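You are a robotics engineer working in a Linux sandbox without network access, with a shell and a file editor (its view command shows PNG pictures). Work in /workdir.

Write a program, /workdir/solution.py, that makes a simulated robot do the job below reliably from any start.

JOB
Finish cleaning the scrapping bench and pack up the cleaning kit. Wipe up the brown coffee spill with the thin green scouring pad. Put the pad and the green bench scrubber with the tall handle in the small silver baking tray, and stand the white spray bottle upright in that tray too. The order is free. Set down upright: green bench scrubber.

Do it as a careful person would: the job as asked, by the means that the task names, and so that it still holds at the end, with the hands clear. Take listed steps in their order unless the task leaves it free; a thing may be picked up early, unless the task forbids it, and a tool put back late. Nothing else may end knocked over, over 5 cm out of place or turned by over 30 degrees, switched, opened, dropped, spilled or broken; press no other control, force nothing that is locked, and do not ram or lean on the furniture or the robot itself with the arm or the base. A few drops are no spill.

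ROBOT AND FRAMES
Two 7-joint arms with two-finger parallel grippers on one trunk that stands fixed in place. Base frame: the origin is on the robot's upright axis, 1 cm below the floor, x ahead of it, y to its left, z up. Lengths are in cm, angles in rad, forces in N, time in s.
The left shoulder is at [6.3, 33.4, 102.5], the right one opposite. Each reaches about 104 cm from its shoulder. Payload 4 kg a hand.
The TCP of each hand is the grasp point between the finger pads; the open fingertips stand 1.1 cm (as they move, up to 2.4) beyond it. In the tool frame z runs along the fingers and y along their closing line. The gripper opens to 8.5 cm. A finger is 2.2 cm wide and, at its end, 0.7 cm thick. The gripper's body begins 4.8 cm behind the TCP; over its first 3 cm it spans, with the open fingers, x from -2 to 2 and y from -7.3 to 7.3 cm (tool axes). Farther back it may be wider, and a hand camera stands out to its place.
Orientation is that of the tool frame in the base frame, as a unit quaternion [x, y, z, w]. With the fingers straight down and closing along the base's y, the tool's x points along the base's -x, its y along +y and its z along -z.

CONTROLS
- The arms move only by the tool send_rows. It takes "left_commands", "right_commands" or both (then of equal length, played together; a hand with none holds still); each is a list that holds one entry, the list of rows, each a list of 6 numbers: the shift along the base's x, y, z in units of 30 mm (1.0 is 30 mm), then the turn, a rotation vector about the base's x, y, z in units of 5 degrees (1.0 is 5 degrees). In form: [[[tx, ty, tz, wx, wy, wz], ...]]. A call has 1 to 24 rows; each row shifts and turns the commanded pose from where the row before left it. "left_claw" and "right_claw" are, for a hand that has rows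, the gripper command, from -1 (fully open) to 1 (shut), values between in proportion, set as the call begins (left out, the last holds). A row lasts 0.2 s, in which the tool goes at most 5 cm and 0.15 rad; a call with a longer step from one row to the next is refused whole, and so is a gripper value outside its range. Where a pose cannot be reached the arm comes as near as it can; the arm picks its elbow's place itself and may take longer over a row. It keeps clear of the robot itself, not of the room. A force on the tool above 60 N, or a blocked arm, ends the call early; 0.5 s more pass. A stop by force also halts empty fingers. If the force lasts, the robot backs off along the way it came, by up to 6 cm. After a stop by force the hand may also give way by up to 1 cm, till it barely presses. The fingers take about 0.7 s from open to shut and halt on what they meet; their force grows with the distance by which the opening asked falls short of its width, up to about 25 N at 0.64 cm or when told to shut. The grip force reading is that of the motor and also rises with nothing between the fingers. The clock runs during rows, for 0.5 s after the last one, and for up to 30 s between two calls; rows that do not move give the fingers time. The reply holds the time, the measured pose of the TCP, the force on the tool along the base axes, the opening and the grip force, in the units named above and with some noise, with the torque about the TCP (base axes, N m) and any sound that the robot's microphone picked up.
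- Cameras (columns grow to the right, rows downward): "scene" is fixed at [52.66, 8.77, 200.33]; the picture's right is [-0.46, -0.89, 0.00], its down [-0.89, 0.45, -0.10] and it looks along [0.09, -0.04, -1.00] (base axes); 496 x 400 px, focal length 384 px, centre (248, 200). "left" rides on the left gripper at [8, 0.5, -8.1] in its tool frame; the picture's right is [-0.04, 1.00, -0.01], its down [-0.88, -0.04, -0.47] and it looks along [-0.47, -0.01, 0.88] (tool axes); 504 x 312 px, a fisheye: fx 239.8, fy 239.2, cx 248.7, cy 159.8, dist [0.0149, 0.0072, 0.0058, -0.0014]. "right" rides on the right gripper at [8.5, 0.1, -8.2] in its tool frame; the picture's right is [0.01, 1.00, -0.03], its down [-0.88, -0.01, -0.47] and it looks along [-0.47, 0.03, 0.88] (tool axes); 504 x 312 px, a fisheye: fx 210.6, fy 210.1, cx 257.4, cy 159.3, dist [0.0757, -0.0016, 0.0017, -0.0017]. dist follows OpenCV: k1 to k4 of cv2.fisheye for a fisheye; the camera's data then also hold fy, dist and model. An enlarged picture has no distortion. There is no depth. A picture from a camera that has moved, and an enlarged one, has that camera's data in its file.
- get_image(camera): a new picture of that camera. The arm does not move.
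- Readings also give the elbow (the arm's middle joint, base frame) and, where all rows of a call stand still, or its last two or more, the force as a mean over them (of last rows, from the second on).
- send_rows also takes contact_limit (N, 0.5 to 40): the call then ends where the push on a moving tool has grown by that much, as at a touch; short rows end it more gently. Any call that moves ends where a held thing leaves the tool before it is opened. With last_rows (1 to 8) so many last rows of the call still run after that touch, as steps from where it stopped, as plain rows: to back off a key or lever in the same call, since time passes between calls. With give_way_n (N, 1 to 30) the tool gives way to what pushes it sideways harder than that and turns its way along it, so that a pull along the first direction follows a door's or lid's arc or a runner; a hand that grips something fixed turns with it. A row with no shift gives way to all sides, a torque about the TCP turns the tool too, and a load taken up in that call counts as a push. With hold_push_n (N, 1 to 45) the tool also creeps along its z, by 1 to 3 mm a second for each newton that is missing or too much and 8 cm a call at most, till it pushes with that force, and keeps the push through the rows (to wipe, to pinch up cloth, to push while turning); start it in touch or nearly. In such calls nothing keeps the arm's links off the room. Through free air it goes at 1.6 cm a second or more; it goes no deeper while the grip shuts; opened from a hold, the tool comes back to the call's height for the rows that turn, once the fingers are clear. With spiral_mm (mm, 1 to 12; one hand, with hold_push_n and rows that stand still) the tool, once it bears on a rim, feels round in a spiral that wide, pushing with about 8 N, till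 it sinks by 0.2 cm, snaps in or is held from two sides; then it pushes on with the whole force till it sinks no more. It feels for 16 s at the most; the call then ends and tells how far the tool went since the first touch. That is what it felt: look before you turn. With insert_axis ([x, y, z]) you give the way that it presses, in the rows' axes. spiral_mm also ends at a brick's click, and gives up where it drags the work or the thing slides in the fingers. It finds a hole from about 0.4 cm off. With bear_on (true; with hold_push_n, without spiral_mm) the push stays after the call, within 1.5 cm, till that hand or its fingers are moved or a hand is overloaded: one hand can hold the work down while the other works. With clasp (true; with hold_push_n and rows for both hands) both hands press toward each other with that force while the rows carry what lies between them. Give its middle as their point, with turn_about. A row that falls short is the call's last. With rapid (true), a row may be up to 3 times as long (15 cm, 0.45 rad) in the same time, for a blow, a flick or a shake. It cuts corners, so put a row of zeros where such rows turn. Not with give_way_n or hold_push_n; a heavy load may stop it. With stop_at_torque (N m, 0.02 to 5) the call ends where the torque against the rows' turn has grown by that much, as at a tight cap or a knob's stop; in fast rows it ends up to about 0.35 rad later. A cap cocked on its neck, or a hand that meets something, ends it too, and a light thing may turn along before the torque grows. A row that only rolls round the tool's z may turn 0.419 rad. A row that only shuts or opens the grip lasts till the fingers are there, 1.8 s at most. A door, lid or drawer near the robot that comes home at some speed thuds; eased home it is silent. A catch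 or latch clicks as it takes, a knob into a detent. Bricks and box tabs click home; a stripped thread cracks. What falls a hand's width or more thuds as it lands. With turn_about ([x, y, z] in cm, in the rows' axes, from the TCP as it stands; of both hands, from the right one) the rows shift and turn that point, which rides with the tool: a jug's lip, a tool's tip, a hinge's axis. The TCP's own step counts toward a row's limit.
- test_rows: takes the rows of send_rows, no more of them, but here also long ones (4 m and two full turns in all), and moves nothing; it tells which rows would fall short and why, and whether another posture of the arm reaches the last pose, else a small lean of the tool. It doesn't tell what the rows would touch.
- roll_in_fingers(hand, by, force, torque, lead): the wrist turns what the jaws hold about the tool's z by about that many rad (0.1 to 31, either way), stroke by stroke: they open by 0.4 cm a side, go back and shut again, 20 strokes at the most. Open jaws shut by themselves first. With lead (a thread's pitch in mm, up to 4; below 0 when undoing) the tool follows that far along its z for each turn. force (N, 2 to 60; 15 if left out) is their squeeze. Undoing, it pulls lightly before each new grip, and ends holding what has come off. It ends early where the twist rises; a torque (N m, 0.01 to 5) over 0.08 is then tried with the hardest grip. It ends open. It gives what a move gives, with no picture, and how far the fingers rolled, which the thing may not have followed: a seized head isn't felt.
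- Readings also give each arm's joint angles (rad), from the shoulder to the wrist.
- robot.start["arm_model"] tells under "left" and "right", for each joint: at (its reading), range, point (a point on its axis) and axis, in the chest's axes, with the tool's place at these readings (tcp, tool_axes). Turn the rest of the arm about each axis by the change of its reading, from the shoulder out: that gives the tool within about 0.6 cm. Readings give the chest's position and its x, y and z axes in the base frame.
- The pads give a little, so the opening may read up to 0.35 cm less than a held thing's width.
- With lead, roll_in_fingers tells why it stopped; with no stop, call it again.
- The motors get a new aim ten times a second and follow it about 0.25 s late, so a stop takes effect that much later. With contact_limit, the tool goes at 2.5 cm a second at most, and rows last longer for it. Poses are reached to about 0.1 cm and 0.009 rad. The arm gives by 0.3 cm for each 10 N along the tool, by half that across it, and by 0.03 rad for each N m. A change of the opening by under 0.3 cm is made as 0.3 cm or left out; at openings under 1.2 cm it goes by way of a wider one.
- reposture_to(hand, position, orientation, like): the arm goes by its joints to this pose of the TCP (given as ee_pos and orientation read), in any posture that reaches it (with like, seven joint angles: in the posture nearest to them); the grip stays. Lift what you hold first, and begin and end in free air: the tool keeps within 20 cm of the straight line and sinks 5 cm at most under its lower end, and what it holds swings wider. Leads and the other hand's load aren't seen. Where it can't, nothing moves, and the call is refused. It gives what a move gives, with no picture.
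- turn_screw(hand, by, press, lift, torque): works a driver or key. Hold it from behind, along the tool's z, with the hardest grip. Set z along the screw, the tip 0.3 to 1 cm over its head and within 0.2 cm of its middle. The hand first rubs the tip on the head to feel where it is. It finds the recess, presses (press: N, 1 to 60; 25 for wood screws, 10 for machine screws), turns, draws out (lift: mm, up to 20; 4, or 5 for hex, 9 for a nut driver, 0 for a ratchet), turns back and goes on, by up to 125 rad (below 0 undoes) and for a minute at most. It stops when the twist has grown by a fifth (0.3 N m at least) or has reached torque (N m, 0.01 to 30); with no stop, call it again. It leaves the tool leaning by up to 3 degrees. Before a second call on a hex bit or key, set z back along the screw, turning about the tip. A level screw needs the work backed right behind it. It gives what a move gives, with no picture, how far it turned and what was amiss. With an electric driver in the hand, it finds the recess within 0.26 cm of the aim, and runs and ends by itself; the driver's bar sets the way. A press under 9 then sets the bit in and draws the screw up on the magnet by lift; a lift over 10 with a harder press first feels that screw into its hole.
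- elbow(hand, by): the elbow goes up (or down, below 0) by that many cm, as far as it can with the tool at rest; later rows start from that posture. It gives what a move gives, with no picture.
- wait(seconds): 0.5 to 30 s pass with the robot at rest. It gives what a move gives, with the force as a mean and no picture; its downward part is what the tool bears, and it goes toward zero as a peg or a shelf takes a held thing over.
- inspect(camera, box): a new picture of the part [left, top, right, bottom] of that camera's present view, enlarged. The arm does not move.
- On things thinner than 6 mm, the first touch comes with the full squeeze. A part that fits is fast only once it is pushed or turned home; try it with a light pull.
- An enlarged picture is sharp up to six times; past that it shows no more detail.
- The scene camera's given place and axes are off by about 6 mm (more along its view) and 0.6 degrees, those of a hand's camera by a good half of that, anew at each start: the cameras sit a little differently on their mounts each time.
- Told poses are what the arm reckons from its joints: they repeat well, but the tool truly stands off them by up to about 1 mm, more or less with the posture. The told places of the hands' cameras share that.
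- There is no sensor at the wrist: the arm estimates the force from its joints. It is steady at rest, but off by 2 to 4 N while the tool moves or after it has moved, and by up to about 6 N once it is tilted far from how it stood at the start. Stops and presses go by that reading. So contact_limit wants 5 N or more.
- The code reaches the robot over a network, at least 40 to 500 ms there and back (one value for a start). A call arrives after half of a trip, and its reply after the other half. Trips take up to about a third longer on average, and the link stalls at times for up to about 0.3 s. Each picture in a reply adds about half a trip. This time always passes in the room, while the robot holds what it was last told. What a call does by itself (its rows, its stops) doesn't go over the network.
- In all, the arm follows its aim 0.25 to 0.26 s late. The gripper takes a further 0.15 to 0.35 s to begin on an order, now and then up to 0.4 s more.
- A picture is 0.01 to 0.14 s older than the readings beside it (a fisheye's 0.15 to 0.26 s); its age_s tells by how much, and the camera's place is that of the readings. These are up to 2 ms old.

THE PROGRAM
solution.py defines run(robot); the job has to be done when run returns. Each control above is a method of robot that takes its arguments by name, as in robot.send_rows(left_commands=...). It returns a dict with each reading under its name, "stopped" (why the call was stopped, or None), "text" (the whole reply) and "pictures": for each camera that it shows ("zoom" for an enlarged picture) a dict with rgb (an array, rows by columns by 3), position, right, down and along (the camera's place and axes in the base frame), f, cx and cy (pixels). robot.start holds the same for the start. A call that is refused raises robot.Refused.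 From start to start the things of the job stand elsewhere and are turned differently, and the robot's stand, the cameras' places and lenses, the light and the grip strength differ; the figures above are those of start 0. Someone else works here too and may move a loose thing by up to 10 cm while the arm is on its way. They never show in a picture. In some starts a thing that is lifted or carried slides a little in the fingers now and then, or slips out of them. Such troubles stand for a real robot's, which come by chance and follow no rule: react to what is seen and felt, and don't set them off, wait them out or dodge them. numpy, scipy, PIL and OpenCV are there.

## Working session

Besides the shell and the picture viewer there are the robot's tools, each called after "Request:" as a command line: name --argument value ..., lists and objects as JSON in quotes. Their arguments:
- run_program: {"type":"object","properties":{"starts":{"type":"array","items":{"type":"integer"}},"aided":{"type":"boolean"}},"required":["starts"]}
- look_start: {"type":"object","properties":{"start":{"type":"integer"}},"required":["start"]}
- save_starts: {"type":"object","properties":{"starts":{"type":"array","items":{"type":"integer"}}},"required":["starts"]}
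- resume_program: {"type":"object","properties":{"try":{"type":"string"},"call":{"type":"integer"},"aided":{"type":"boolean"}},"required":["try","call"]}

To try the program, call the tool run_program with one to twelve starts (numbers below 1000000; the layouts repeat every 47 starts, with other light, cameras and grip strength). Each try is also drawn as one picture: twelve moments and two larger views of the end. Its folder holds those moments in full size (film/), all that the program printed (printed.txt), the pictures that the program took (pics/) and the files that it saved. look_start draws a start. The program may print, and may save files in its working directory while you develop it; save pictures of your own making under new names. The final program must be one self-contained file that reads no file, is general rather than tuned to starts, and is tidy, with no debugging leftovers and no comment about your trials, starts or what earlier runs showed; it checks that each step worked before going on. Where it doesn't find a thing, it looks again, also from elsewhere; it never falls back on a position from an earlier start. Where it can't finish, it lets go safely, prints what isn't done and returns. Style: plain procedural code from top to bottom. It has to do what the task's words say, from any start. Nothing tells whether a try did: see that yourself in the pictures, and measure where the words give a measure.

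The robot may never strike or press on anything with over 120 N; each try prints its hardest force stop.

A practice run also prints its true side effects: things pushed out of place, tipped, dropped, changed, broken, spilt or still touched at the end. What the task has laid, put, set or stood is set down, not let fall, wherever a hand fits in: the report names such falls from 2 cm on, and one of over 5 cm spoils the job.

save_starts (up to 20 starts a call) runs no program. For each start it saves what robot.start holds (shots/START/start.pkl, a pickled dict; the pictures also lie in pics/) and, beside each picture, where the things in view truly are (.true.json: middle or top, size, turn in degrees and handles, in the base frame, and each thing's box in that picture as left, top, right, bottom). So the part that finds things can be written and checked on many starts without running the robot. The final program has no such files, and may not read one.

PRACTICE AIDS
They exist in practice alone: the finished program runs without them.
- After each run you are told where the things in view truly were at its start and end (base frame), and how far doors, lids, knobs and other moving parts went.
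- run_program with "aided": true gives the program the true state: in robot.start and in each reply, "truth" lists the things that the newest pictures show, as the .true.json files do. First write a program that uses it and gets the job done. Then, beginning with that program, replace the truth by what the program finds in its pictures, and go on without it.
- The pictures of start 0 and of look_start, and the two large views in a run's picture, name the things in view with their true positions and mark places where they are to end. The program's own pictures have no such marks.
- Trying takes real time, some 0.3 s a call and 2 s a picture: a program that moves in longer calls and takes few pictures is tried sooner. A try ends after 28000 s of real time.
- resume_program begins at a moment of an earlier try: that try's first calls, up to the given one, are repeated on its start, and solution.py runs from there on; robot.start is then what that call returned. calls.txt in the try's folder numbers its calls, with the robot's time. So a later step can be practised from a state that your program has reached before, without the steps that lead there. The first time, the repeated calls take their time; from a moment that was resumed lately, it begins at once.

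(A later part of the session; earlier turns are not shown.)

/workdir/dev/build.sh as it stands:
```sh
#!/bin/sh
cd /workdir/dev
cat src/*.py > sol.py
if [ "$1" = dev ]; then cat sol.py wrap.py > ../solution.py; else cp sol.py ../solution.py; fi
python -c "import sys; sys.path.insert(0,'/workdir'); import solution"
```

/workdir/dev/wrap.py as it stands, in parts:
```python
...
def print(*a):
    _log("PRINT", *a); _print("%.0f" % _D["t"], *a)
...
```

```bash
cd /workdir/dev && cat src/55_things.py src/57_lines.py src/58_look.py
```

```text
# ---------------------------------------------------------------- finding the things

def spread_out(points, count):
    """So many of the points, as far apart as they can be."""
    chosen = points[:1]
    while len(chosen) < count:
        chosen = np.vstack([chosen, points[length(points[:, None] - chosen).min(1).argmax()]])
    return chosen


def build_model(parts):
    """Points along a thing's edges with the two faces that meet there, and the planes that bound its parts."""
    circle = heading(np.arange(9, 360, 18))[:, :2]
    model = {key: [] for key in ("points", "faces", "colours", "probes", "probe colours")}
    planes = []
    for colour, sections in parts:
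        rings = [[(x + half_x * u, half_y * v, z) for u, v in np.sign(circle) * np.abs(circle) ** power]
                 for z, x, half_x, half_y, power in sections]
        hull = ConvexHull(np.unique(np.concatenate(rings), axis=0))
        planes.append(np.unique(hull.equations.round(4), axis=0))
        points = []
        for (face, corner), neighbour in np.ndenumerate(hull.neighbors):
            normals = hull.equations[[face, neighbour], :3]
            if face < neighbour and normals[0] @ normals[1] < 0.9999:
                first, second = hull.points[np.delete(hull.simplices[face], corner)]
                count = int(length(second - first) / 0.7) + 1
                points += list(np.linspace(first, second, 2 * count + 1)[1::2])
                model["faces"] += [normals] * count
        probes = 0.85 * spread_out(np.array(points), 48 // len(parts)) + 0.15 * hull.points.mean(0)
        model["points"] += points
        model["colours"] += [colour] * len(points)
        model["probes"] += list(probes)
        model["probe colours"] += [colour] * len(probes)
    model = {key: np.array(values) for key, values in model.items()}
    return {**model, "planes": planes, "skin": spread_out(model["points"], 45)}


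def build_models():
    """The models of the things, and the planes that bound what else may hide them: the tray's walls, the cupboard."""
    def bounds(boxes):
        return {"planes": [np.column_stack([np.vstack([-np.eye(3), np.eye(3)]), np.append(low, np.negative(high))])
                           for low, high in boxes]}

    things = {name: build_model(parts) for name, parts in PARTS.items()}
    return {**things, "tray": bounds(BOXES["tray"]), "bench": bounds([CUPBOARD])}


def outline_misses(world, name, pose, view, eye, span):
    """Points of a thing's outline in a view, their normals, how far out its colour ends, and how sharply."""
    model = world["models"][name]
    points, faces = placed(pose, model["points"]), model["faces"] @ pose[:3, :3].T
    facing = (faces * (points - eye[:3, 3])[:, None]).sum(-1)
    shown = facing[:, 0] * facing[:, 1] < 0
    shown[shown] = ~hidden(world, eye, points[shown], {**world["poses"], name: pose})
    points, colours = points[shown], model["colours"][shown]
    normals = (np.abs(facing[shown, ::-1, None]) * faces[shown]).sum(1)
    normals /= length(normals)[:, None]
    step = np.maximum(0.5 * length(points - eye[:3, 3]) / view["lens"]["f"], span / 14)[:, None]
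    offsets = step * np.arange(-17, 18)
    profiles = np.zeros(offsets.shape)
    for colour in set(colours):
        own = colours == colour
        profiles[own] = sample(view, eye, view["maps"][colour],
                               points[own, None] + offsets[own, :, None] * normals[own, None])
    drops, offsets = np.nan_to_num(profiles[:, :-6] - profiles[:, 6:]), offsets[:, 3:-3]
    best = np.argmax(drops * (1 - (offsets / (span + 2 * step)) ** 2).clip(0), axis=1)[:, None]
    weights = drops.clip(1e-3) ** 3 * (np.abs(np.arange(29) - best) <= 3)
    misses = (weights * offsets).sum(1) / weights.sum(1)
    sharpness = np.clip(np.take_along_axis(drops, best, 1)[:, 0] / 0.3 - 0.3, 0, 1)
    inside = ~np.isnan(profiles[:, 17])
    return points[inside], normals[inside], misses[inside], sharpness[inside]


def fit(world, name, pose, views, rest):
    """Draw a thing's outline onto the edges of its colours; the cameras' mounts give way as well.

    With rest, the thing keeps its lean and stands that high over the bench. A pinched pad keeps to its plane.
    """
    setup, trust = world["setup"].copy(), np.linalg.inv(world["doubt"])
    stiffness = np.diag([0.3, 0.3, 0.3, 50, 50, 10] if rest is None else [0.1, 0.1, 0.1, 1e9, 1e9, 5])
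    if name == world["load"].get("name") == "pad":
        axes = block_diag(pose[:3, :3], pose[:3, :3])
        stiffness = axes @ np.diag([0.3, 0.3, 1e5, 1e7, 1e7, 10]) @ axes.T
    for span in (2.0, 1.6, 1.2, 0.9, 0.6, 0.5, 0.4):
        information = block_diag(stiffness, trust)
        pull = np.concatenate([np.zeros(6), trust @ (world["setup"] - setup)])
        if rest is not None:
            row = np.eye(25)[2] - np.eye(25)[24]
            information += 400 * np.outer(row, row)
            pull += 400 * row * (setup[18] + rest - pose[2, 3])
        matched, shown = 0.0, 0
        for view in views:
            eye = eye_of(view, setup)
            points, normals, misses, sharpness = outline_misses(world, name, pose, view, eye, span)
            rows, first = np.zeros((len(points), 25)), 6 + 6 * view["camera"]
            rows[:, :6] = np.hstack([normals, np.cross(points - pose[:3, 3], normals)])
            rows[:, first:first + 3] = -normals @ eye[:3, :3]
            rows[:, first + 3:first + 6] = -np.cross(points - eye[:3, 3], normals) @ eye[:3, :3]
            agreement = sharpness / (1 + (misses / (0.6 * span)) ** 2)
            pixel = length(points - eye[:3, 3]) / view["lens"]["f"]
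            weights = agreement / (0.15 + pixel) ** 2
            swelling = weights * pixel  # blur makes a whole outline look a pixel wider or narrower
            weighted = rows.T * weights - np.outer(swelling @ rows, swelling) / (swelling @ pixel + 1)
            information += weighted @ rows
            pull += weighted @ misses
            matched, shown = matched + agreement.sum(), shown + len(points)
        doubt = np.linalg.inv(information)
        change = doubt @ pull
        pose = frame(pose[:3, 3] + change[:3], Rotation.from_rotvec(change[3:6]).as_matrix() @ pose[:3, :3])
        setup += change[6:]
    return {"pose": pose, "match": matched / (shown + 15), "evidence": matched - 0.3 * shown,
            "setup": setup, "doubt": doubt[6:, 6:]}


def on_bench(world, spots, rest=0.0):
    """Level poses from spots, which are rows of x, y and yaw."""
    spots = np.asarray(spots, float)
    return frame(spots * (1, 1, 0) + (world["setup"][18] + rest) * UP, turn("z", spots[..., 2:]))


def spot_of(pose):
    return np.stack([pose[..., 0, 3], pose[..., 1, 3], bearing(pose[..., :3, 0])], -1)


def from_above(world, view, image, height):
    """An image as it falls on the grid, at a height over the bench."""
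    return sample(view, eye_of(view, world["setup"]), image, GRID + (world["setup"][18] + height) * UP)


def gathered(fields, offsets):
    """For each cell of the grid, the mean of the fields at their offsets from it."""
    return sum(np.roll(field, -offset[:2], (0, 1))
               for field, offset in zip(fields, np.round(offsets).astype(int))) / len(offsets)


def best_spots(world, scores, yaws, count):
    """The spots on the bench and within reach at which scores by yaw and grid cell peak."""
    allowed = np.min([length(GRID - arm["shoulder"] * (1, 1, 0)) for arm in world["arms"].values()], axis=0) < 115
    if "bench" in world["poses"]:
        allowed &= np.abs(placed(np.linalg.inv(world["poses"]["bench"]), GRID)[..., 0] - 28) < 31
    peaks = np.argwhere((scores == ndimage.maximum_filter(scores, 5, mode="wrap")) & allowed)
    index, row, column = peaks[np.argsort(-scores[tuple(peaks.T)])[:count]].T
    return GRID[row, column] + yaws[index, None] * UP


def likely_poses(world, name, views, tipping=(0, 0)):
    """The poses at which a thing, tipped so far about its x and y, best meets all its colours."""
    model, yaws, scores = world["models"][name], np.arange(0, 360, 12), 1.0
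    skin = model["skin"] @ turn("xy", tipping).T
    resting = frame(-np.append(skin.mean(0)[:2], skin[:, 2].min()), turn("xy", tipping))
    for colour in np.unique(model["probe colours"]):
        probes, fields = placed(resting, model["probes"][model["probe colours"] == colour]), {}
        for height in np.unique(probes[:, 2].round()):
            field = sum(np.nan_to_num(from_above(world, view, view["maps"][colour], height)) for view in views)
            fields[height] = cv2.GaussianBlur(field, (0, 0), 0.6) - 0.8 * cv2.GaussianBlur(field, (0, 0), 6)
        fields = [fields[height] for height in probes[:, 2].round()]
        scores = scores * np.clip([gathered(fields, probes @ turn("z", yaw).T) for yaw in yaws], 0, None)
    spots = best_spots(world, scores, yaws, 6)
    return on_bench(world, [*spots, spots[0] + 180 * UP]) @ resting


# ---------------------------------------------------------------- finding the bench, the tray and the spill

def grain(world, views, height):
    """How clearly an edge runs through each grid cell: a complex number with twice the bearing of its normal."""
    total = 0
    for view in views:
        images = [from_above(world, view, cv2.GaussianBlur(view["maps"][key], (0, 0), 1.0), height)
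                  for key in ("light", "tint")]
        slopes = np.nan_to_num([cv2.Scharr(image, -1, 0, 1) + 1j * cv2.Scharr(image, -1, 1, 0) for image in images]) / 32
        total = total + (slopes ** 2).sum(0) / ((np.abs(slopes) ** 2).sum(0) + 0.015 ** 2)
    return ndimage.gaussian_filter(total, 0.7)


def onto_contrast(world, views, spot, pairs, yaw_limit):
    """The pose near a spot at which, of pairs of points in its frame, the first are the brighter, and how clearly.

    The first half of the pairs fixes the shift along its x, the second half that along its y.
    """
    shifts, yaws = np.arange(-1.4, 1.41, 0.1), spot[2] + np.linspace(-yaw_limit, yaw_limit, 15)
    turned = on_bench(world, np.column_stack(combinations(spot[0], spot[1], yaws)))
    points = placed((turned[:, None] @ frame(shifts[:, None] * (1, 1, 0)))[:, :, None], pairs)
    contrast, count = 0, 0
    for view in views:
        eye = eye_of(view, world["setup"])
        shown = in_sight(world, view, placed(on_bench(world, spot), pairs[0]))
        light = sample(view, eye, view["maps"]["light"], points)
        contrast, count = contrast + shown * np.nan_to_num(np.tanh(-10 * np.diff(light, axis=-2))).clip(0), count + shown
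    halves = contrast.reshape(len(yaws), len(shifts), 2, -1).sum(-1) / (count.reshape(2, -1).sum(-1) + 30)
    best = halves.max(1).sum(1).argmax()
    return turned[best] @ frame([*shifts[halves[best].argmax(0)], 0]), halves[best].max(0).min()


def find_edge(world, views):
    """A spot on the clearest straight edge between the robot and the things, turned toward the things."""
    things = np.array([world["poses"][name][:3, 3] * (1, 1, 0) for name in PARTS if name in world["poses"]])
    yaw, back = combinations(np.arange(-90.0, 91.0), np.arange(10.0, 56.0, 0.5))
    spots = things.mean(0) - back[:, None] * heading(yaw) + yaw[:, None] * UP
    depths = ((things[:, None] - spots) * heading(yaw)).sum(-1)
    ahead = np.min([((spots - arm["shoulder"]) * heading(yaw)).sum(-1) for arm in world["arms"].values()], axis=0)
    spots = spots[(depths.min(0) > 0) & (depths.max(0) < 62) & (ahead > 8) & ((spots * heading(yaw)).sum(-1) > 28)]
    cells = placed(on_bench(world, spots), np.column_stack(combinations(0.0, ALONG_EDGE, 0.0))) - GRID[0, 0]
    edges = ndimage.map_coordinates(grain(world, views, 0.0), np.moveaxis(cells[..., :2], -1, 0), order=1)
    return spots[np.argmax((edges.mean(1) * np.exp(-2j * np.radians(spots[:, 2]))).real)]


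def locate_bench(world, views):
    spot = spot_of(world["poses"]["bench"]) if "bench" in world["poses"] else find_edge(world, views)
    pairs = [np.column_stack(combinations(np.tile(across, 2), ALONG_EDGE, 0.2)) for across in EDGE_CONTRASTS.T]
    world["poses"]["bench"] = onto_contrast(world, views, spot, pairs, 1.5)[0]


def locate_tray(world, views):
    """Find the tray as the rectangle of its size whose rim shows best; tells whether it was found."""
    side = np.linspace(-0.9, 0.9, 16)
    sides = np.array([np.column_stack(combinations(*ends, 1.0))
                      for ends in ((-1, side), (1, side), (side, -1), (side, 1))])
    edges, yaws, scores = grain(world, views, 1.3), np.arange(0, 180, 4), []
    for yaw in yaws:
        across = (edges * np.exp(-2j * np.radians(yaw))).real.astype(np.float32)
        shown = [gathered([sign * across] * len(side), points * (*FEET["tray"], 0) @ turn("z", yaw).T)
                 for sign, points in zip((1, 1, -1, -1), sides)]
        scores.append(np.prod(np.clip(shown, 0.02, None), axis=0) ** 0.25)
    sizes = [[(*np.add(FEET["tray"], out), height) for out in outs] for *outs, height in TRAY_CONTRASTS]
    pairs = (sides.reshape(-1, 1, 1, 3) * sizes).reshape(-1, 2, 3).swapaxes(0, 1)
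    spots, known = best_spots(world, np.array(scores), yaws, 3), world["poses"].get("tray")
    if known is not None:
        spots = np.vstack([spot_of(known), spots])
        spots[:, 2] = spots[0, 2] + wrap(spots[:, 2] - spots[0, 2], 180)
    pose, _ = max((onto_contrast(world, views, spot, pairs, 3.5) for spot in spots), key=lambda found: found[1])
    pose, clarity = onto_contrast(world, views, spot_of(pose), pairs, 2.1)
    moved = known is not None and apart(known, pose) > 1.2
    if clarity < (0.32 if moved else 0.24):
        return False
    world["poses"]["tray"] = pose if known is None or moved else between(known, pose, 2)[0]
    return True


def brownness(world, views, cells):
    """How brown each cell of the bench is in the views that show it, and whether any does."""
    points = cells + world["setup"][18] * UP
    total, count = np.zeros((2, len(cells)))
    for view in views:
        brown = sample(view, eye_of(view, world["setup"]), view["maps"]["brown"], points)
        shown = in_sight(world, view, points)
        total, count = total + np.where(shown, brown, 0), count + shown
    return total / np.maximum(count, 1), count > 0


def find_spill(world, views):
    """The grid cells of the largest brown patch on the bench, or None."""
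    top = np.abs(placed(np.linalg.inv(world["poses"]["bench"]), GRID)[..., 0] - 29) < 27
    brown = np.zeros(top.shape)
    brown[top] = brownness(world, views, GRID[top])[0]
    patches, count = ndimage.label(brown > 0.35)
    amounts = ndimage.sum(brown > 0.6, patches, np.arange(count + 1))
    return GRID[patches == amounts.argmax()] if amounts.max() > 5 else None


# ---------------------------------------------------------------- looking

def best_of(fits):
    return max(fits, key=lambda fitted: fitted["evidence"])


def fit_standing(world, name, pose, views):
    return fit(world, name, on_bench(world, spot_of(pose)), views, TRAY_FLOOR * over_tray(world, pose))


def fit_freely(world, name, guesses, views):
    found = best_of([fit(world, name, pose, views, None) for pose in guesses])
    return best_of([found, fit(world, name, found["pose"], views, None)])


def accept(world, name, found, least):
    """Note a fitted pose if it matches well enough, and tell whether it does."""
    if found["match"] > least:
        world["poses"][name] = found["pose"]
    return found["match"] > least


def clearance(world, name, pose):
    """How high over the bench the lowest point of a thing is."""
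    return placed(pose, world["models"][name]["points"])[:, 2].min() - world["setup"][18]


def locate(world, name, views):
    """Find a thing in the views and note its pose; tells whether it was found."""
    if name == "tray":
        return locate_tray(world, views)
    if world["load"].get("name") == name:
        return locate_load(world, views)
    known = world["poses"].get(name)
    if name in TALL and known is not None and lean(known) > FALLEN and locate_lying(world, name, views):
        return True
    found, least = best_of([fit_standing(world, name, pose, views) for pose in likely_poses(world, name, views)]), 0.4
    if known is not None:
        unmoved = fit_standing(world, name, known, views)
        if unmoved["evidence"] + 12 > found["evidence"]:
            found, least = unmoved, 0.33
    leaning = fit_freely(world, name, [found["pose"]], views)
    if (lean(leaning["pose"]) > LEVEL and leaning["match"] > found["match"] + 0.05
            and leaning["evidence"] > found["evidence"] + 15 and clearance(world, name, leaning["pose"]) > -0.7):
        return accept(world, name, leaning, 0.4)
    if found["match"] > 0.48:
        world["setup"], world["doubt"] = found["setup"], found["doubt"] + np.diag(SETUP_DRIFT ** 2)
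    return accept(world, name, found, least)


def locate_lying(world, name, views):
    """Find a fallen thing where it was last seen, if possible with the same lean and its lowest point on the bench."""
    known = world["poses"][name]
    rest = known[2, 3] - world["setup"][18] - clearance(world, name, known)
    return (accept(world, name, fit(world, name, known, views, rest), 0.5)
            or accept(world, name, fit_freely(world, name, [known], views), 0.4))


def locate_fallen(world, name, views):
    guesses = np.concatenate([likely_poses(world, name, views, tipping)[:3] for tipping in TIPPINGS])
    return accept(world, name, fit_freely(world, name, guesses, views), 0.42)


def locate_load(world, views):
    """See how the held thing sits in the fingers; tells whether that shows. A hand sees its own pad only edge on."""
    load, name = world["load"], world["load"]["name"]
    tool, held = tool_now(world, load["hand"]), np.linalg.inv(load["grip"])
    world["poses"][name] = tool @ held
    views = [view for view in views if name in TALL or CAMERAS[view["camera"]] != load["hand"]]
    found = accept(world, name, fit_freely(world, name, [tool @ held], views), 0.5)
    if not found:
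        sunk, swung = combinations((0, 2.5, 5) if name in TALL else 0, (-36, -18, 0, 18, 36))
        guesses = shifted(tool @ frame(rotation=turn("y", swung[:, None])) @ held, -sunk[:, None] * UP)
        found = (accept(world, name, fit_freely(world, name, guesses, views), 0.33 if name in TALL else 0.48)
                 or name in TALL and locate_fallen(world, name, views))
    load["grip"] = np.linalg.inv(world["poses"][name]) @ tool
    return found


def look(robot, world, needed, also=(), cameras=CAMERAS):
    """Find the needed thing anew, and the others as far as they show; tells whether the needed one was found."""
    views = take_views(robot, world, cameras)
    found = locate(world, needed, views)
    for name in also:
        if name != needed:
            locate(world, name, views)
    return found


def survey(robot, world):
    """With the arms out of the way, find everything anew; from other lookouts where something is missing."""
    for side in (None, 40, 0, 110):
        stand_back(robot, world, side)
        views = take_views(robot, world)
        missing = [name for name in PARTS if not locate(world, name, views)]
        missing = [name for name in missing if not (name in world["poses"] and locate_fallen(world, name, views))]
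        if len(missing) < len(PARTS):
            locate_bench(world, views)
            missing += [] if locate(world, "tray", views) else ["tray"]
            if world["spill"] is None:
                world["spill"] = find_spill(world, views)
            else:
                brown, shown = brownness(world, views, world["spill"])
                world["spill"] = world["spill"][(brown > 0.12) | ~shown]
            missing += ["spill"] if world["spill"] is None else []
        if not missing:
            break
    if side is not None:
        stand_back(robot, world, LOOKOUT_SIDE)
    return missing
```

```bash
cd /workdir/dev && cat src/65_slide.py src/70_pad.py
```

```text
# ---------------------------------------------------------------- sliding the pad

def dense(corners, step):
    """Evenly spaced spots along a line through the corners."""
    corners = np.array(corners)
    marks = np.append(0, np.cumsum(length(np.diff(corners, axis=0) * (1, 1, 0.1)) + 1e-6))
    spaced = np.linspace(0, marks[-1], int(marks[-1] / step) + 2)
    return np.column_stack([np.interp(spaced, marks, values) for values in corners.T])


def pad_tightness(world, spots):
    """The cost of how near the pad comes, at these spots, to other things and to the bench's edge."""
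    depth = offsets_from(world["poses"]["bench"], spots)[..., 0]
    cost = unease(depth - 1.0, 4.0) + unease(60 - depth - FEET["pad"][0], 2.0)
    cost += unease(foot_gap("pad", spots, "tray", spot_of(world["poses"]["tray"])), 5.0)
    return cost + sum(unease(foot_gap("pad", spots, name, spot_of(world["poses"][name])), 9.0) for name in TALL)


def pad_route(world, goals, costs):
    """The corners of a clear way for the pad to one of the goal spots. It turns only while it slides."""
    start = spot_of(world["poses"]["pad"])
    chosen = np.resize(cheapest(costs + length((goals - start)[:, :2]) / 5, 80), 240)
    goals = np.column_stack([goals[chosen, :2], start[2] + wrap(goals[chosen, 2] - start[2], 180), costs[chosen]])

    def costs_along(routes):
        return pad_tightness(world, np.linspace(routes[:, :-1, :3], routes[:, 1:, :3], 9, axis=2))

    def cost_of(routes):
        legs, turns = length(np.diff(routes[..., :2], axis=1)), np.abs(np.diff(routes[..., 2], axis=1))
        each = legs * (1 + costs_along(routes).mean(2)) / 5 + turns / 25 + np.maximum(turns - 3 - 2.2 * legs, 0) / 2
        return each.sum(1) + routes[:, -1, 3]

    spread = np.outer((0, 1, 1, 0), (8, 8, 20, 0))
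    routes = np.linspace(np.append(start, 0), goals, 4, axis=1)
    routes[80:] += 1.5 * spread * RANDOM.standard_normal(routes[80:].shape)
    routes, _ = improve(cost_of, routes, spread, rounds=16, keep=60)
    return routes[0, :, :3] if worsening(costs_along(routes[:1]).ravel()).max() < 12 else None


def fingers_on_pad(pad, tools, width):
    """Where the middle between the fingertips is, and how far the outer one lies inside the pad's rim."""
    tips = placed(tools, [(0, side * (width / 2 + 0.5), fingertip(width)) for side in (-1, 1)])
    tips = tips - np.sign(tools[:, None, 2, :1].round(1)) * 1.1 * tools[:, None, :3, 0]
    return tips.mean(1), (FEET["pad"] - np.abs(offsets_from(pad, tips))).min((1, 2))


def sliding_costs(world, hand, joints, tools, width, route):
    """For fingers that rest on the pad: for how many spots of its route they can stay, and at what mean cost."""
    motions = on_bench(world, route) @ np.linalg.inv(on_bench(world, route[0]))
    costs = along(world, hand, joints, motions @ tools[:, None], width, ["pad", "bench"])[1]
    middles = placed(motions, fingers_on_pad(world["poses"]["pad"], tools, width)[0]).swapaxes(0, 1)
    borne = offsets_from(world["poses"]["bench"], middles)[..., 0] > 1.3
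    usable = np.cumprod((costs < 18) & borne, axis=1)
    return usable.sum(1), (costs * usable).sum(1) / np.maximum(usable.sum(1), 1)


def plan_press(world, route):
    """The best way to put two fingertips on the pad for its route, or None."""
    pad, plans = world["poses"]["pad"], []
    places = np.array([(0, 0), (2.5, 0), (-2.5, 0), (0, 2.2), (0, -2.2)])
    azimuth, pitch, place = combinations(np.arange(0, 360, 15), (33, 40, 50, 62, 75, 90), np.arange(len(places)))
    points = placed(pad, np.column_stack([places[place], np.full(len(place), PAD_THICKNESS)]))
    for hand, width in zip(*combinations(HANDS, (8.0, 4.5))):
        tools = frame(rotation=aim(spot_of(pad)[2] + azimuth, pitch))
        tools = shifted(tools, points - fingers_on_pad(pad, tools, width)[0])
        liking = ((90 - pitch) / 35) ** 2 + 0.7 * length(places[place]) + (8 - width) * (0.3 + np.ptp(route[:, 2]) / 40)
        fitting = np.flatnonzero(fingers_on_pad(pad, tools, width)[1] > 1.6)
        joints, costs = stance(world, hand, shifted(tools[fitting], HOVER * UP), width, ["pad"])
        costs += liking[fitting] + np.abs(joints - joints_now(world, hand)).max(1)
        chosen = cheapest(costs, 100)
        if len(chosen):
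            tools = tools[fitting[chosen]]
            lasts, mean = sliding_costs(world, hand, joints[chosen], tools, width, route)
            totals = costs[chosen] + mean + 10 * (1 - lasts / len(route)) + BLOCKED * (lasts < 2)
            plans += [{"cost": totals[best], "hand": str(hand), "width": width, "joints": joints[chosen[best]],
                       "tool": tools[best], "lasts": lasts[best]} for best in cheapest(totals, 1)]
    return best_plan(plans)


def press_pad(robot, world, plan):
    """Put the fingertips on the pad, if it still lies where the plan had it."""
    hand, before = plan["hand"], world["poses"]["pad"]
    lift_fingers(robot, world)
    set_jaws(robot, world, hand, plan["width"])
    reach_out(robot, world, hand, plan["joints"])
    require(look(robot, world, "pad", FEET), "the pad is out of sight")
    tool = shifted(plan["tool"], (world["poses"]["pad"] - before)[:3, 3])
    if apart(tool, plan["tool"]) < 2 and fingers_on_pad(world["poses"]["pad"], tool[None], plan["width"])[1][0] > 1.2:
        world["pressing"] = hand
        touch_down(robot, world, hand, tool, 6)
        require(look(robot, world, "pad", cameras=("scene", hand)), "the pad is out of sight")


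def hold_lasts(world, route):
    """For how many spots of the pad's route the fingers can stay on it as they are."""
    hand = world["pressing"]
    if hand:
        tools, width = tool_now(world, hand)[None], opening(world, hand)
        if fingers_on_pad(world["poses"]["pad"], tools, width)[1][0] > 1.0:
            return sliding_costs(world, hand, joints_now(world, hand)[None], tools, width, route)[0][0]
    return 0


def drag(robot, world, corners):
    """Slide the pad along the first stretch of a way; tells whether a hand has room for that."""
    route = dense(corners, 3.0)
    if hold_lasts(world, route) < min(len(route), 3):
        plan = plan_press(world, route)
        if plan is None:
            return False
        press_pad(robot, world, plan)
    hand, lasts = world["pressing"], hold_lasts(world, route)
    if lasts < 2 or length((spot_of(world["poses"]["pad"]) - route[0])[:2]) > 2:
        return True
    poses = on_bench(world, dense(route[:lasts], SLIDE_STEP)[:int(STROKE / SLIDE_STEP)])
    path, before = poses[1:] @ np.linalg.inv(poses[0]) @ tool_now(world, hand), world["poses"]["pad"]
    follow(robot, world, hand, path)
    world["poses"]["pad"] = expected = poses[-1] @ np.linalg.inv(poses[0]) @ before
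    require(look(robot, world, "pad", cameras=("scene", hand)), "the pad is out of sight")
    if length((world["poses"]["pad"] - expected)[:2, 3]) > 0.3 + 0.3 * length((expected - before)[:2, 3]):
        lift_fingers(robot, world)
    return True


def slide_pad(robot, world, places, tolerance):
    """Slide the pad to one of the places, stroke by stroke; what stands in its way is set aside."""
    poses, costs = places(world, "pad")
    for _ in range(16):
        goals, spot = spot_of(poses), spot_of(world["poses"]["pad"])
        require(np.any(costs < BLOCKED), "there is no place to slide the pad to")
        near = (length((goals - spot)[:, :2]) < tolerance) & (np.abs(wrap(goals[:, 2] - spot[2], 180)) < 8)
        if np.any(near & (costs < costs.min() + 25)):
            return
        corners = pad_route(world, goals, costs)
        if corners is None or not drag(robot, world, corners):
            way = dense([spot, goals[costs.argmin()]] if corners is None else corners, 3.0)
            gaps = {name: foot_gap("pad", way, name, spot_of(world["poses"][name])).min() for name in TALL}
            set_aside(robot, world, sorted(TALL, key=gaps.get))
            poses, costs = places(world, "pad")
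    raise RuntimeError("the pad does not follow the fingers")


def over_spill(world, name):
    """Poses at which the pad covers the spill, and their costs."""
    offsets = np.column_stack(combinations(np.arange(-4, 5, 2), np.arange(-4, 5, 2), np.arange(0, 180, 15)))
    spots = (world["spill"].min(0) + world["spill"].max(0)) / 2 + offsets
    poses = on_bench(world, spots)
    bare = (np.abs(placed(np.linalg.inv(poses), world["spill"])[..., :2]) - FEET[name]).max((1, 2))
    return poses, 6 * np.maximum(bare + 1.0, 0) ** 2 + length(offsets[:, :2]) / 2 + pad_tightness(world, spots)


def wipe_spill(robot, world):
    """Rub the pad to and fro over the spill, then draw it off so that the cameras see what is left."""
    slide_pad(robot, world, over_spill, 1.3)
    middle = spot_of(world["poses"]["pad"])
    rubs = middle + np.linspace(1, 0, 9)[:, None, None] * RUBBING @ turn("z", middle[2]).T
    roomy = pad_tightness(world, rubs) < max(pad_tightness(world, middle), 5.0) + 0.1
    corners = rubs[roomy.argmax(0), np.arange(len(RUBBING))]
    for way in (corners[:3], corners[3:]):
        spot = spot_of(world["poses"]["pad"])
        way[:, 2] = spot[2] + wrap(middle[2] - spot[2], 180)
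        require(drag(robot, world, np.vstack([spot, way])), "no hand has room to rub")
    slide_pad(robot, world, edge_places, 0.6)


# ---------------------------------------------------------------- putting the pad in the tray

def pinch_grip(roll):
    """The tool's pose in the pad's frame when the jaws hold one end of it by its faces."""
    return frame((1.0 - FEET["pad"][0], 0, PAD_THICKNESS / 2), aim(0, 0, roll))


def laying_path(roll):
    """Tool poses in the frame of the laid pad: its far edge comes down, then the lower finger lets its near edge down."""
    def sloping(slope):
        return frame((FEET["pad"][0], 0, 0), turn("y", slope)) @ frame((-FEET["pad"][0], 0, 0))

    slope = np.linspace(50, 7, 16)
    pitch, under = np.interp(slope, (7, 28), (60, 50)), np.interp(slope, (7, 50), (1.3, 3.3))
    rotation, lifted_side = aim(0, pitch, roll), aim(0, pitch)[:, :, 0]
    near_edge = placed(sloping(slope[:, None]), [(-FEET["pad"][0], 0, 0)])[:, 0]
    letting = near_edge + (under - fingertip(LAYING_WIDTH))[:, None] * rotation[:, :, 2] + LAYING_WIDTH / 2 * lifted_side
    touching, out = sloping(50) @ pinch_grip(roll), frame(letting[-1] + (-1.5, 0, 0.3), rotation[-1])
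    return np.array([shifted(touching, HOVER * UP), touching, *frame(letting, rotation), out, shifted(out, (-1, 0, 6))])


def plan_laying(world, hand, roll, places):
    """The cost, the joint angles over it and the pose of the best of the places to lay the pad at."""
    poses, costs = places
    paths = poses[:, None] @ laying_path(roll)[[0, 1, 7, 12, 17, 18, 19]]
    joints, _ = stance(world, hand, paths[:, 0], LAYING_WIDTH, ["pad"])
    costs = costs + along(world, hand, joints, paths, LAYING_WIDTH, ["pad", "bench"])[1].max(1)
    best = np.argmin(costs + 2 * bool(world["load"]) * np.abs(joints - joints_now(world, hand)).max(1))
    return {"cost": costs[best], "joints": joints[best], "pose": poses[best]}


def plan_pinches(world, poses):
    """For each pose of the pad at the bench's edge, the best way to pinch it there."""
    places, options = tray_places(world, "pad"), []
    require(len(places[0]), "the tray has no room for the pad")
    for hand, roll in zip(*combinations(HANDS, (90, -90))):
        tools = poses @ pinch_grip(roll)
        joints, costs = stance(world, hand, backed(tools, 7.0), PINCH_WIDTH)
        paths = np.stack([tools, shifted(tools, 10 * UP)], 1)
        costs += along(world, hand, joints, paths, PINCH_WIDTH, ["pad"])[1].max(1)
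        laying = plan_laying(world, hand, roll, places)
        costs += laying["cost"] + 2 * np.abs(laying["joints"] - joints).max(1)
        options.append((costs, str(hand), roll, joints))
    return [min(({"cost": costs[index], "hand": hand, "roll": roll, "joints": joints[index]}
                 for costs, hand, roll, joints in options), key=lambda plan: plan["cost"]) for index in range(len(poses))]


def edge_places(world, name):
    """Poses at which one end of the pad juts out over the bench's edge, and their costs.

    A pose costs more where the pad cannot be pinched at one next to it, or at its own if that is near.
    """
    slants = np.arange(-30, 31, 10)
    poses, present = on_edge_grid(world, PAD_BEHIND_EDGE, slants, 3), pad_from_edge(world)
    own, *costs = [plan["cost"] for plan in plan_pinches(world, np.concatenate([[present], poses]))]
    costs = np.reshape(costs, (-1, len(slants)))
    costs = costs + np.minimum(ndimage.maximum_filter(costs, 3), BLOCKED) / 100 + (slants / 20) ** 2
    costs = costs.ravel() + BLOCKED * (own >= BLOCKED) * (apart(poses, present) < 2.5)
    return poses, costs + pad_tightness(world, spot_of(poses))


def pad_from_edge(world):
    """The pad's pose, taken with its x away from the bench's edge."""
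    pad = world["poses"]["pad"]
    return pad @ frame(rotation=turn("z", 180 * (pad[:3, 0] @ world["poses"]["bench"][:3, 0] < 0)))


def pinch_pad(robot, world):
    """Take the pad by the end that juts out, and lift it in over the bench."""
    plan = plan_pinches(world, pad_from_edge(world)[None])[0]
    require(plan["cost"] < BLOCKED, "no hand can pinch the pad")
    hand, grip = plan["hand"], pinch_grip(plan["roll"])
    lift_fingers(robot, world)
    set_jaws(robot, world, hand, PINCH_WIDTH)
    reach_out(robot, world, hand, plan["joints"])
    require(look(robot, world, "pad"), "the pad is out of sight")
    tool = pad_from_edge(world) @ grip
    require(apart(backed(tool, 7.0), tool_now(world, hand)) < 2.5, "the pad has moved")
    move(robot, world, hand, backed(tool, 2.5), step=1.0)
    move(robot, world, hand, tool, step=0.5, contact_limit=9)
    if not shut_on(robot, world, hand, "pad", pad_from_edge(world)):
        set_jaws(robot, world, hand, PINCH_WIDTH)
        move(robot, world, hand, backed(tool, 7.0))
        raise RuntimeError("the jaws missed the pad")
    world["load"]["roll"] = plan["roll"]
    move(robot, world, hand, shifted(tool_now(world, hand), 9 * UP), step=1.0)
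    move(robot, world, hand, shifted(backed(tool_now(world, hand), -4.0), UP))


def lay_pad(robot, world):
    """Lay the pinched pad down in the tray."""
    load, hand = world["load"], world["load"]["hand"]
    for attempt in range(4):
        require(holding(world), "the pad slipped out of the fingers")
        look(robot, world, "pad", FEET)
        plan = plan_laying(world, hand, load["roll"], tray_places(world, "pad"))
        require(plan["cost"] < BLOCKED, "the hand has no room to lay the pad down")
        path = plan["pose"] @ laying_path(load["roll"])
        if apart(path[0], tool_now(world, hand)) < 2.5:
            break
        require(attempt < 3, "the pad does not come to rest over its place")
        travel(robot, world, hand, plan["joints"])
    off_grip = np.linalg.inv(pinch_grip(load["roll"])) @ load["grip"]
    move(robot, world, hand, path[0] @ off_grip, step=1.0)
    move(robot, world, hand, shifted(path[1] @ off_grip, 0.1 * UP), step=0.5, contact_limit=8)
    world["load"], world["poses"]["pad"] = {}, plan["pose"]
    follow(robot, world, hand, between(tool_now(world, hand), path[2] @ off_grip, 4), LAYING_WIDTH)
    follow(robot, world, hand, path[3:-2] @ between(off_grip, frame(), len(path) - 5))
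    move(robot, world, hand, path[-2], step=0.4)
    move(robot, world, hand, path[-1], step=1.0)


def off_rim(world):
    """The shift that takes the pad off the tray's rim, to the side where its middle is; None if it is not on it."""
    pad, tray = world["poses"]["pad"], world["poses"]["tray"]
    middle, gaps = offsets_from(tray, spot_of(pad)), wall_gaps(world, "pad", spot_of(pad))
    if over_tray(world, pad):
        axis, gap, side = gaps.argmin(), gaps.min(), -1
    else:
        axis, side = np.argmax(np.abs(middle) - TRAY_ROOM), 1
        gap = foot_gap("pad", spot_of(pad), "tray", spot_of(tray))
    if gap > (1.0 if lean(pad) > LEVEL else -0.8):
        return None
    return (2.5 - gap) * side * np.sign(middle[axis]) * tray[:3, axis]


def plan_nudge(world, goal, height):
    """How two fingertips, so high over the bench, best push the pad toward a goal spot by its edge; or None."""
    spot, plans = spot_of(world["poses"]["pad"]), []
    pad, goal = on_bench(world, [spot, (*goal[:2], spot[2] + wrap(goal[2] - spot[2], 180))], height)
    toward = 90 * np.round(bearing(offsets_from(pad, spot_of(goal))) / 90)
    pitch, roll = combinations((90, 78, 66, 56), (0, 180))
    tools = (frame(-extent("pad", np.zeros(3), toward) * heading(toward), aim(toward + 180, pitch))
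             @ frame((1.1, 0, -fingertip(CLEAR_WIDTH)), turn("z", roll[:, None])))
    behind = shifted(pad, -(1.0 + height / 2) * heading(spot[2] + toward))
    paths = np.array([shifted(behind, HOVER * UP), behind, pad, *between(pad, goal, 2)]) @ tools[:, None]
    for hand in HANDS:
        joints, costs = stance(world, hand, paths[:, 0], CLEAR_WIDTH)
        spared = ["pad", "bench"] + ["tray"] * (height > TRAY_HEIGHT)
        costs += along(world, hand, joints, paths, CLEAR_WIDTH, spared)[1].max(1) + (90 - pitch) / 10
        plans += [{"cost": costs[best] + apart(pad, goal), "hand": hand, "joints": joints[best], "path": paths[best]}
                  for best in cheapest(costs, 1)]
    return best_plan(plans)


def nudge_pad(robot, world, goals, height):
    """Push the pad toward one of the goal spots by its edge: pressing on it would drag the light tray along."""
    plan, before = best_plan([plan_nudge(world, goal, height) for goal in goals]), world["poses"]["pad"]
    if plan is None:
        set_aside(robot, world, sorted(TALL, key=lambda name: length((world["poses"][name] - before)[:3, 3])))
        return
    set_jaws(robot, world, plan["hand"], CLEAR_WIDTH)
    reach_out(robot, world, plan["hand"], plan["joints"])
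    require(look(robot, world, "pad", FEET), "the pad is out of sight")
    require(length((world["poses"]["pad"] - before)[:2, 3]) < 2, "the pad has moved")
    for tool in plan["path"][1:]:
        if not move(robot, world, plan["hand"], tool, step=0.5, contact_limit=7):
            break
    move(robot, world, plan["hand"], shifted(tool_now(world, plan["hand"]), HOVER * UP), step=1.0)


def pack_pad(robot, world):
    """Bring the pad on toward a place in the tray that leaves room for the other things."""
    pad, shift, (poses, costs) = world["poses"]["pad"], off_rim(world), tray_places(world, "pad")
    if shift is not None:
        nudge_pad(robot, world, [spot_of(pad) + shift], TRAY_HEIGHT + 0.35)
    elif over_tray(world, pad) or not len(poses):
        nudge_pad(robot, world, spot_of(poses)[costs < costs.min(initial=BLOCKED) + 25], TRAY_FLOOR + 0.3)
    else:
        slide_pad(robot, world, edge_places, 0.8)
        pinch_pad(robot, world)
        lay_pad(robot, world)
```

```bash
cd /workdir/dev && cp -r src src_bak_0920 && ./build.sh && awk 'length>120{print FILENAME": "FNR": "length": "$0}' src/*.py; python - <<'P'
import ast,re,collections
src=open('sol.py').read(); t=ast.parse(src)
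names=collections.Counter(n.id for n in ast.walk(t) if isinstance(n,ast.Name) and isinstance(n.ctx,ast.Load))
for n in t.body:
    if isinstance(n,ast.FunctionDef) and names[n.name]==0: print('unused fn',n.name)
    if isinstance(n,ast.Assign):
        for x in n.targets:
            if isinstance(x,ast.Name) and names[x.id]==0: print('unused const',x.id)
for f in ast.walk(t):
    if isinstance(f,ast.FunctionDef):
        loads={n.id for n in ast.walk(f) if isinstance(n,ast.Name) and isinstance(n.ctx,ast.Load)}
        stores={n.id for n in ast.walk(f) if isinstance(n,ast.Name) and isinstance(n.ctx,ast.Store)}|{a.arg for a in f.args.args}
        u=stores-loads-{'_'}
        if u: print(f.name,'unused',u)
P
python -m pyflakes sol.py 2>&1 | head
```

```text
src/57_lines.py: 10: 121:         slopes = np.nan_to_num([cv2.Scharr(image, -1, 0, 1) + 1j * cv2.Scharr(image, -1, 1, 0) for image in images]) / 32
src/57_lines.py: 28: 121:         contrast, count = contrast + shown * np.nan_to_num(np.tanh(-10 * np.diff(light, axis=-2))).clip(0), count + shown
src/70_pad.py: 10: 122:     """Tool poses in the frame of the laid pad: its far edge comes down, then the lower finger lets its near edge down."""
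src/70_pad.py: 18: 121:     letting = near_edge + (under - fingertip(LAYING_WIDTH))[:, None] * rotation[:, :, 2] + LAYING_WIDTH / 2 * lifted_side
src/70_pad.py: 46: 122:                  for costs, hand, roll, joints in options), key=lambda plan: plan["cost"]) for index in range(len(poses))]
unused fn run
edge_places unused {'name'}
python3.13: No module named pyflakes
```

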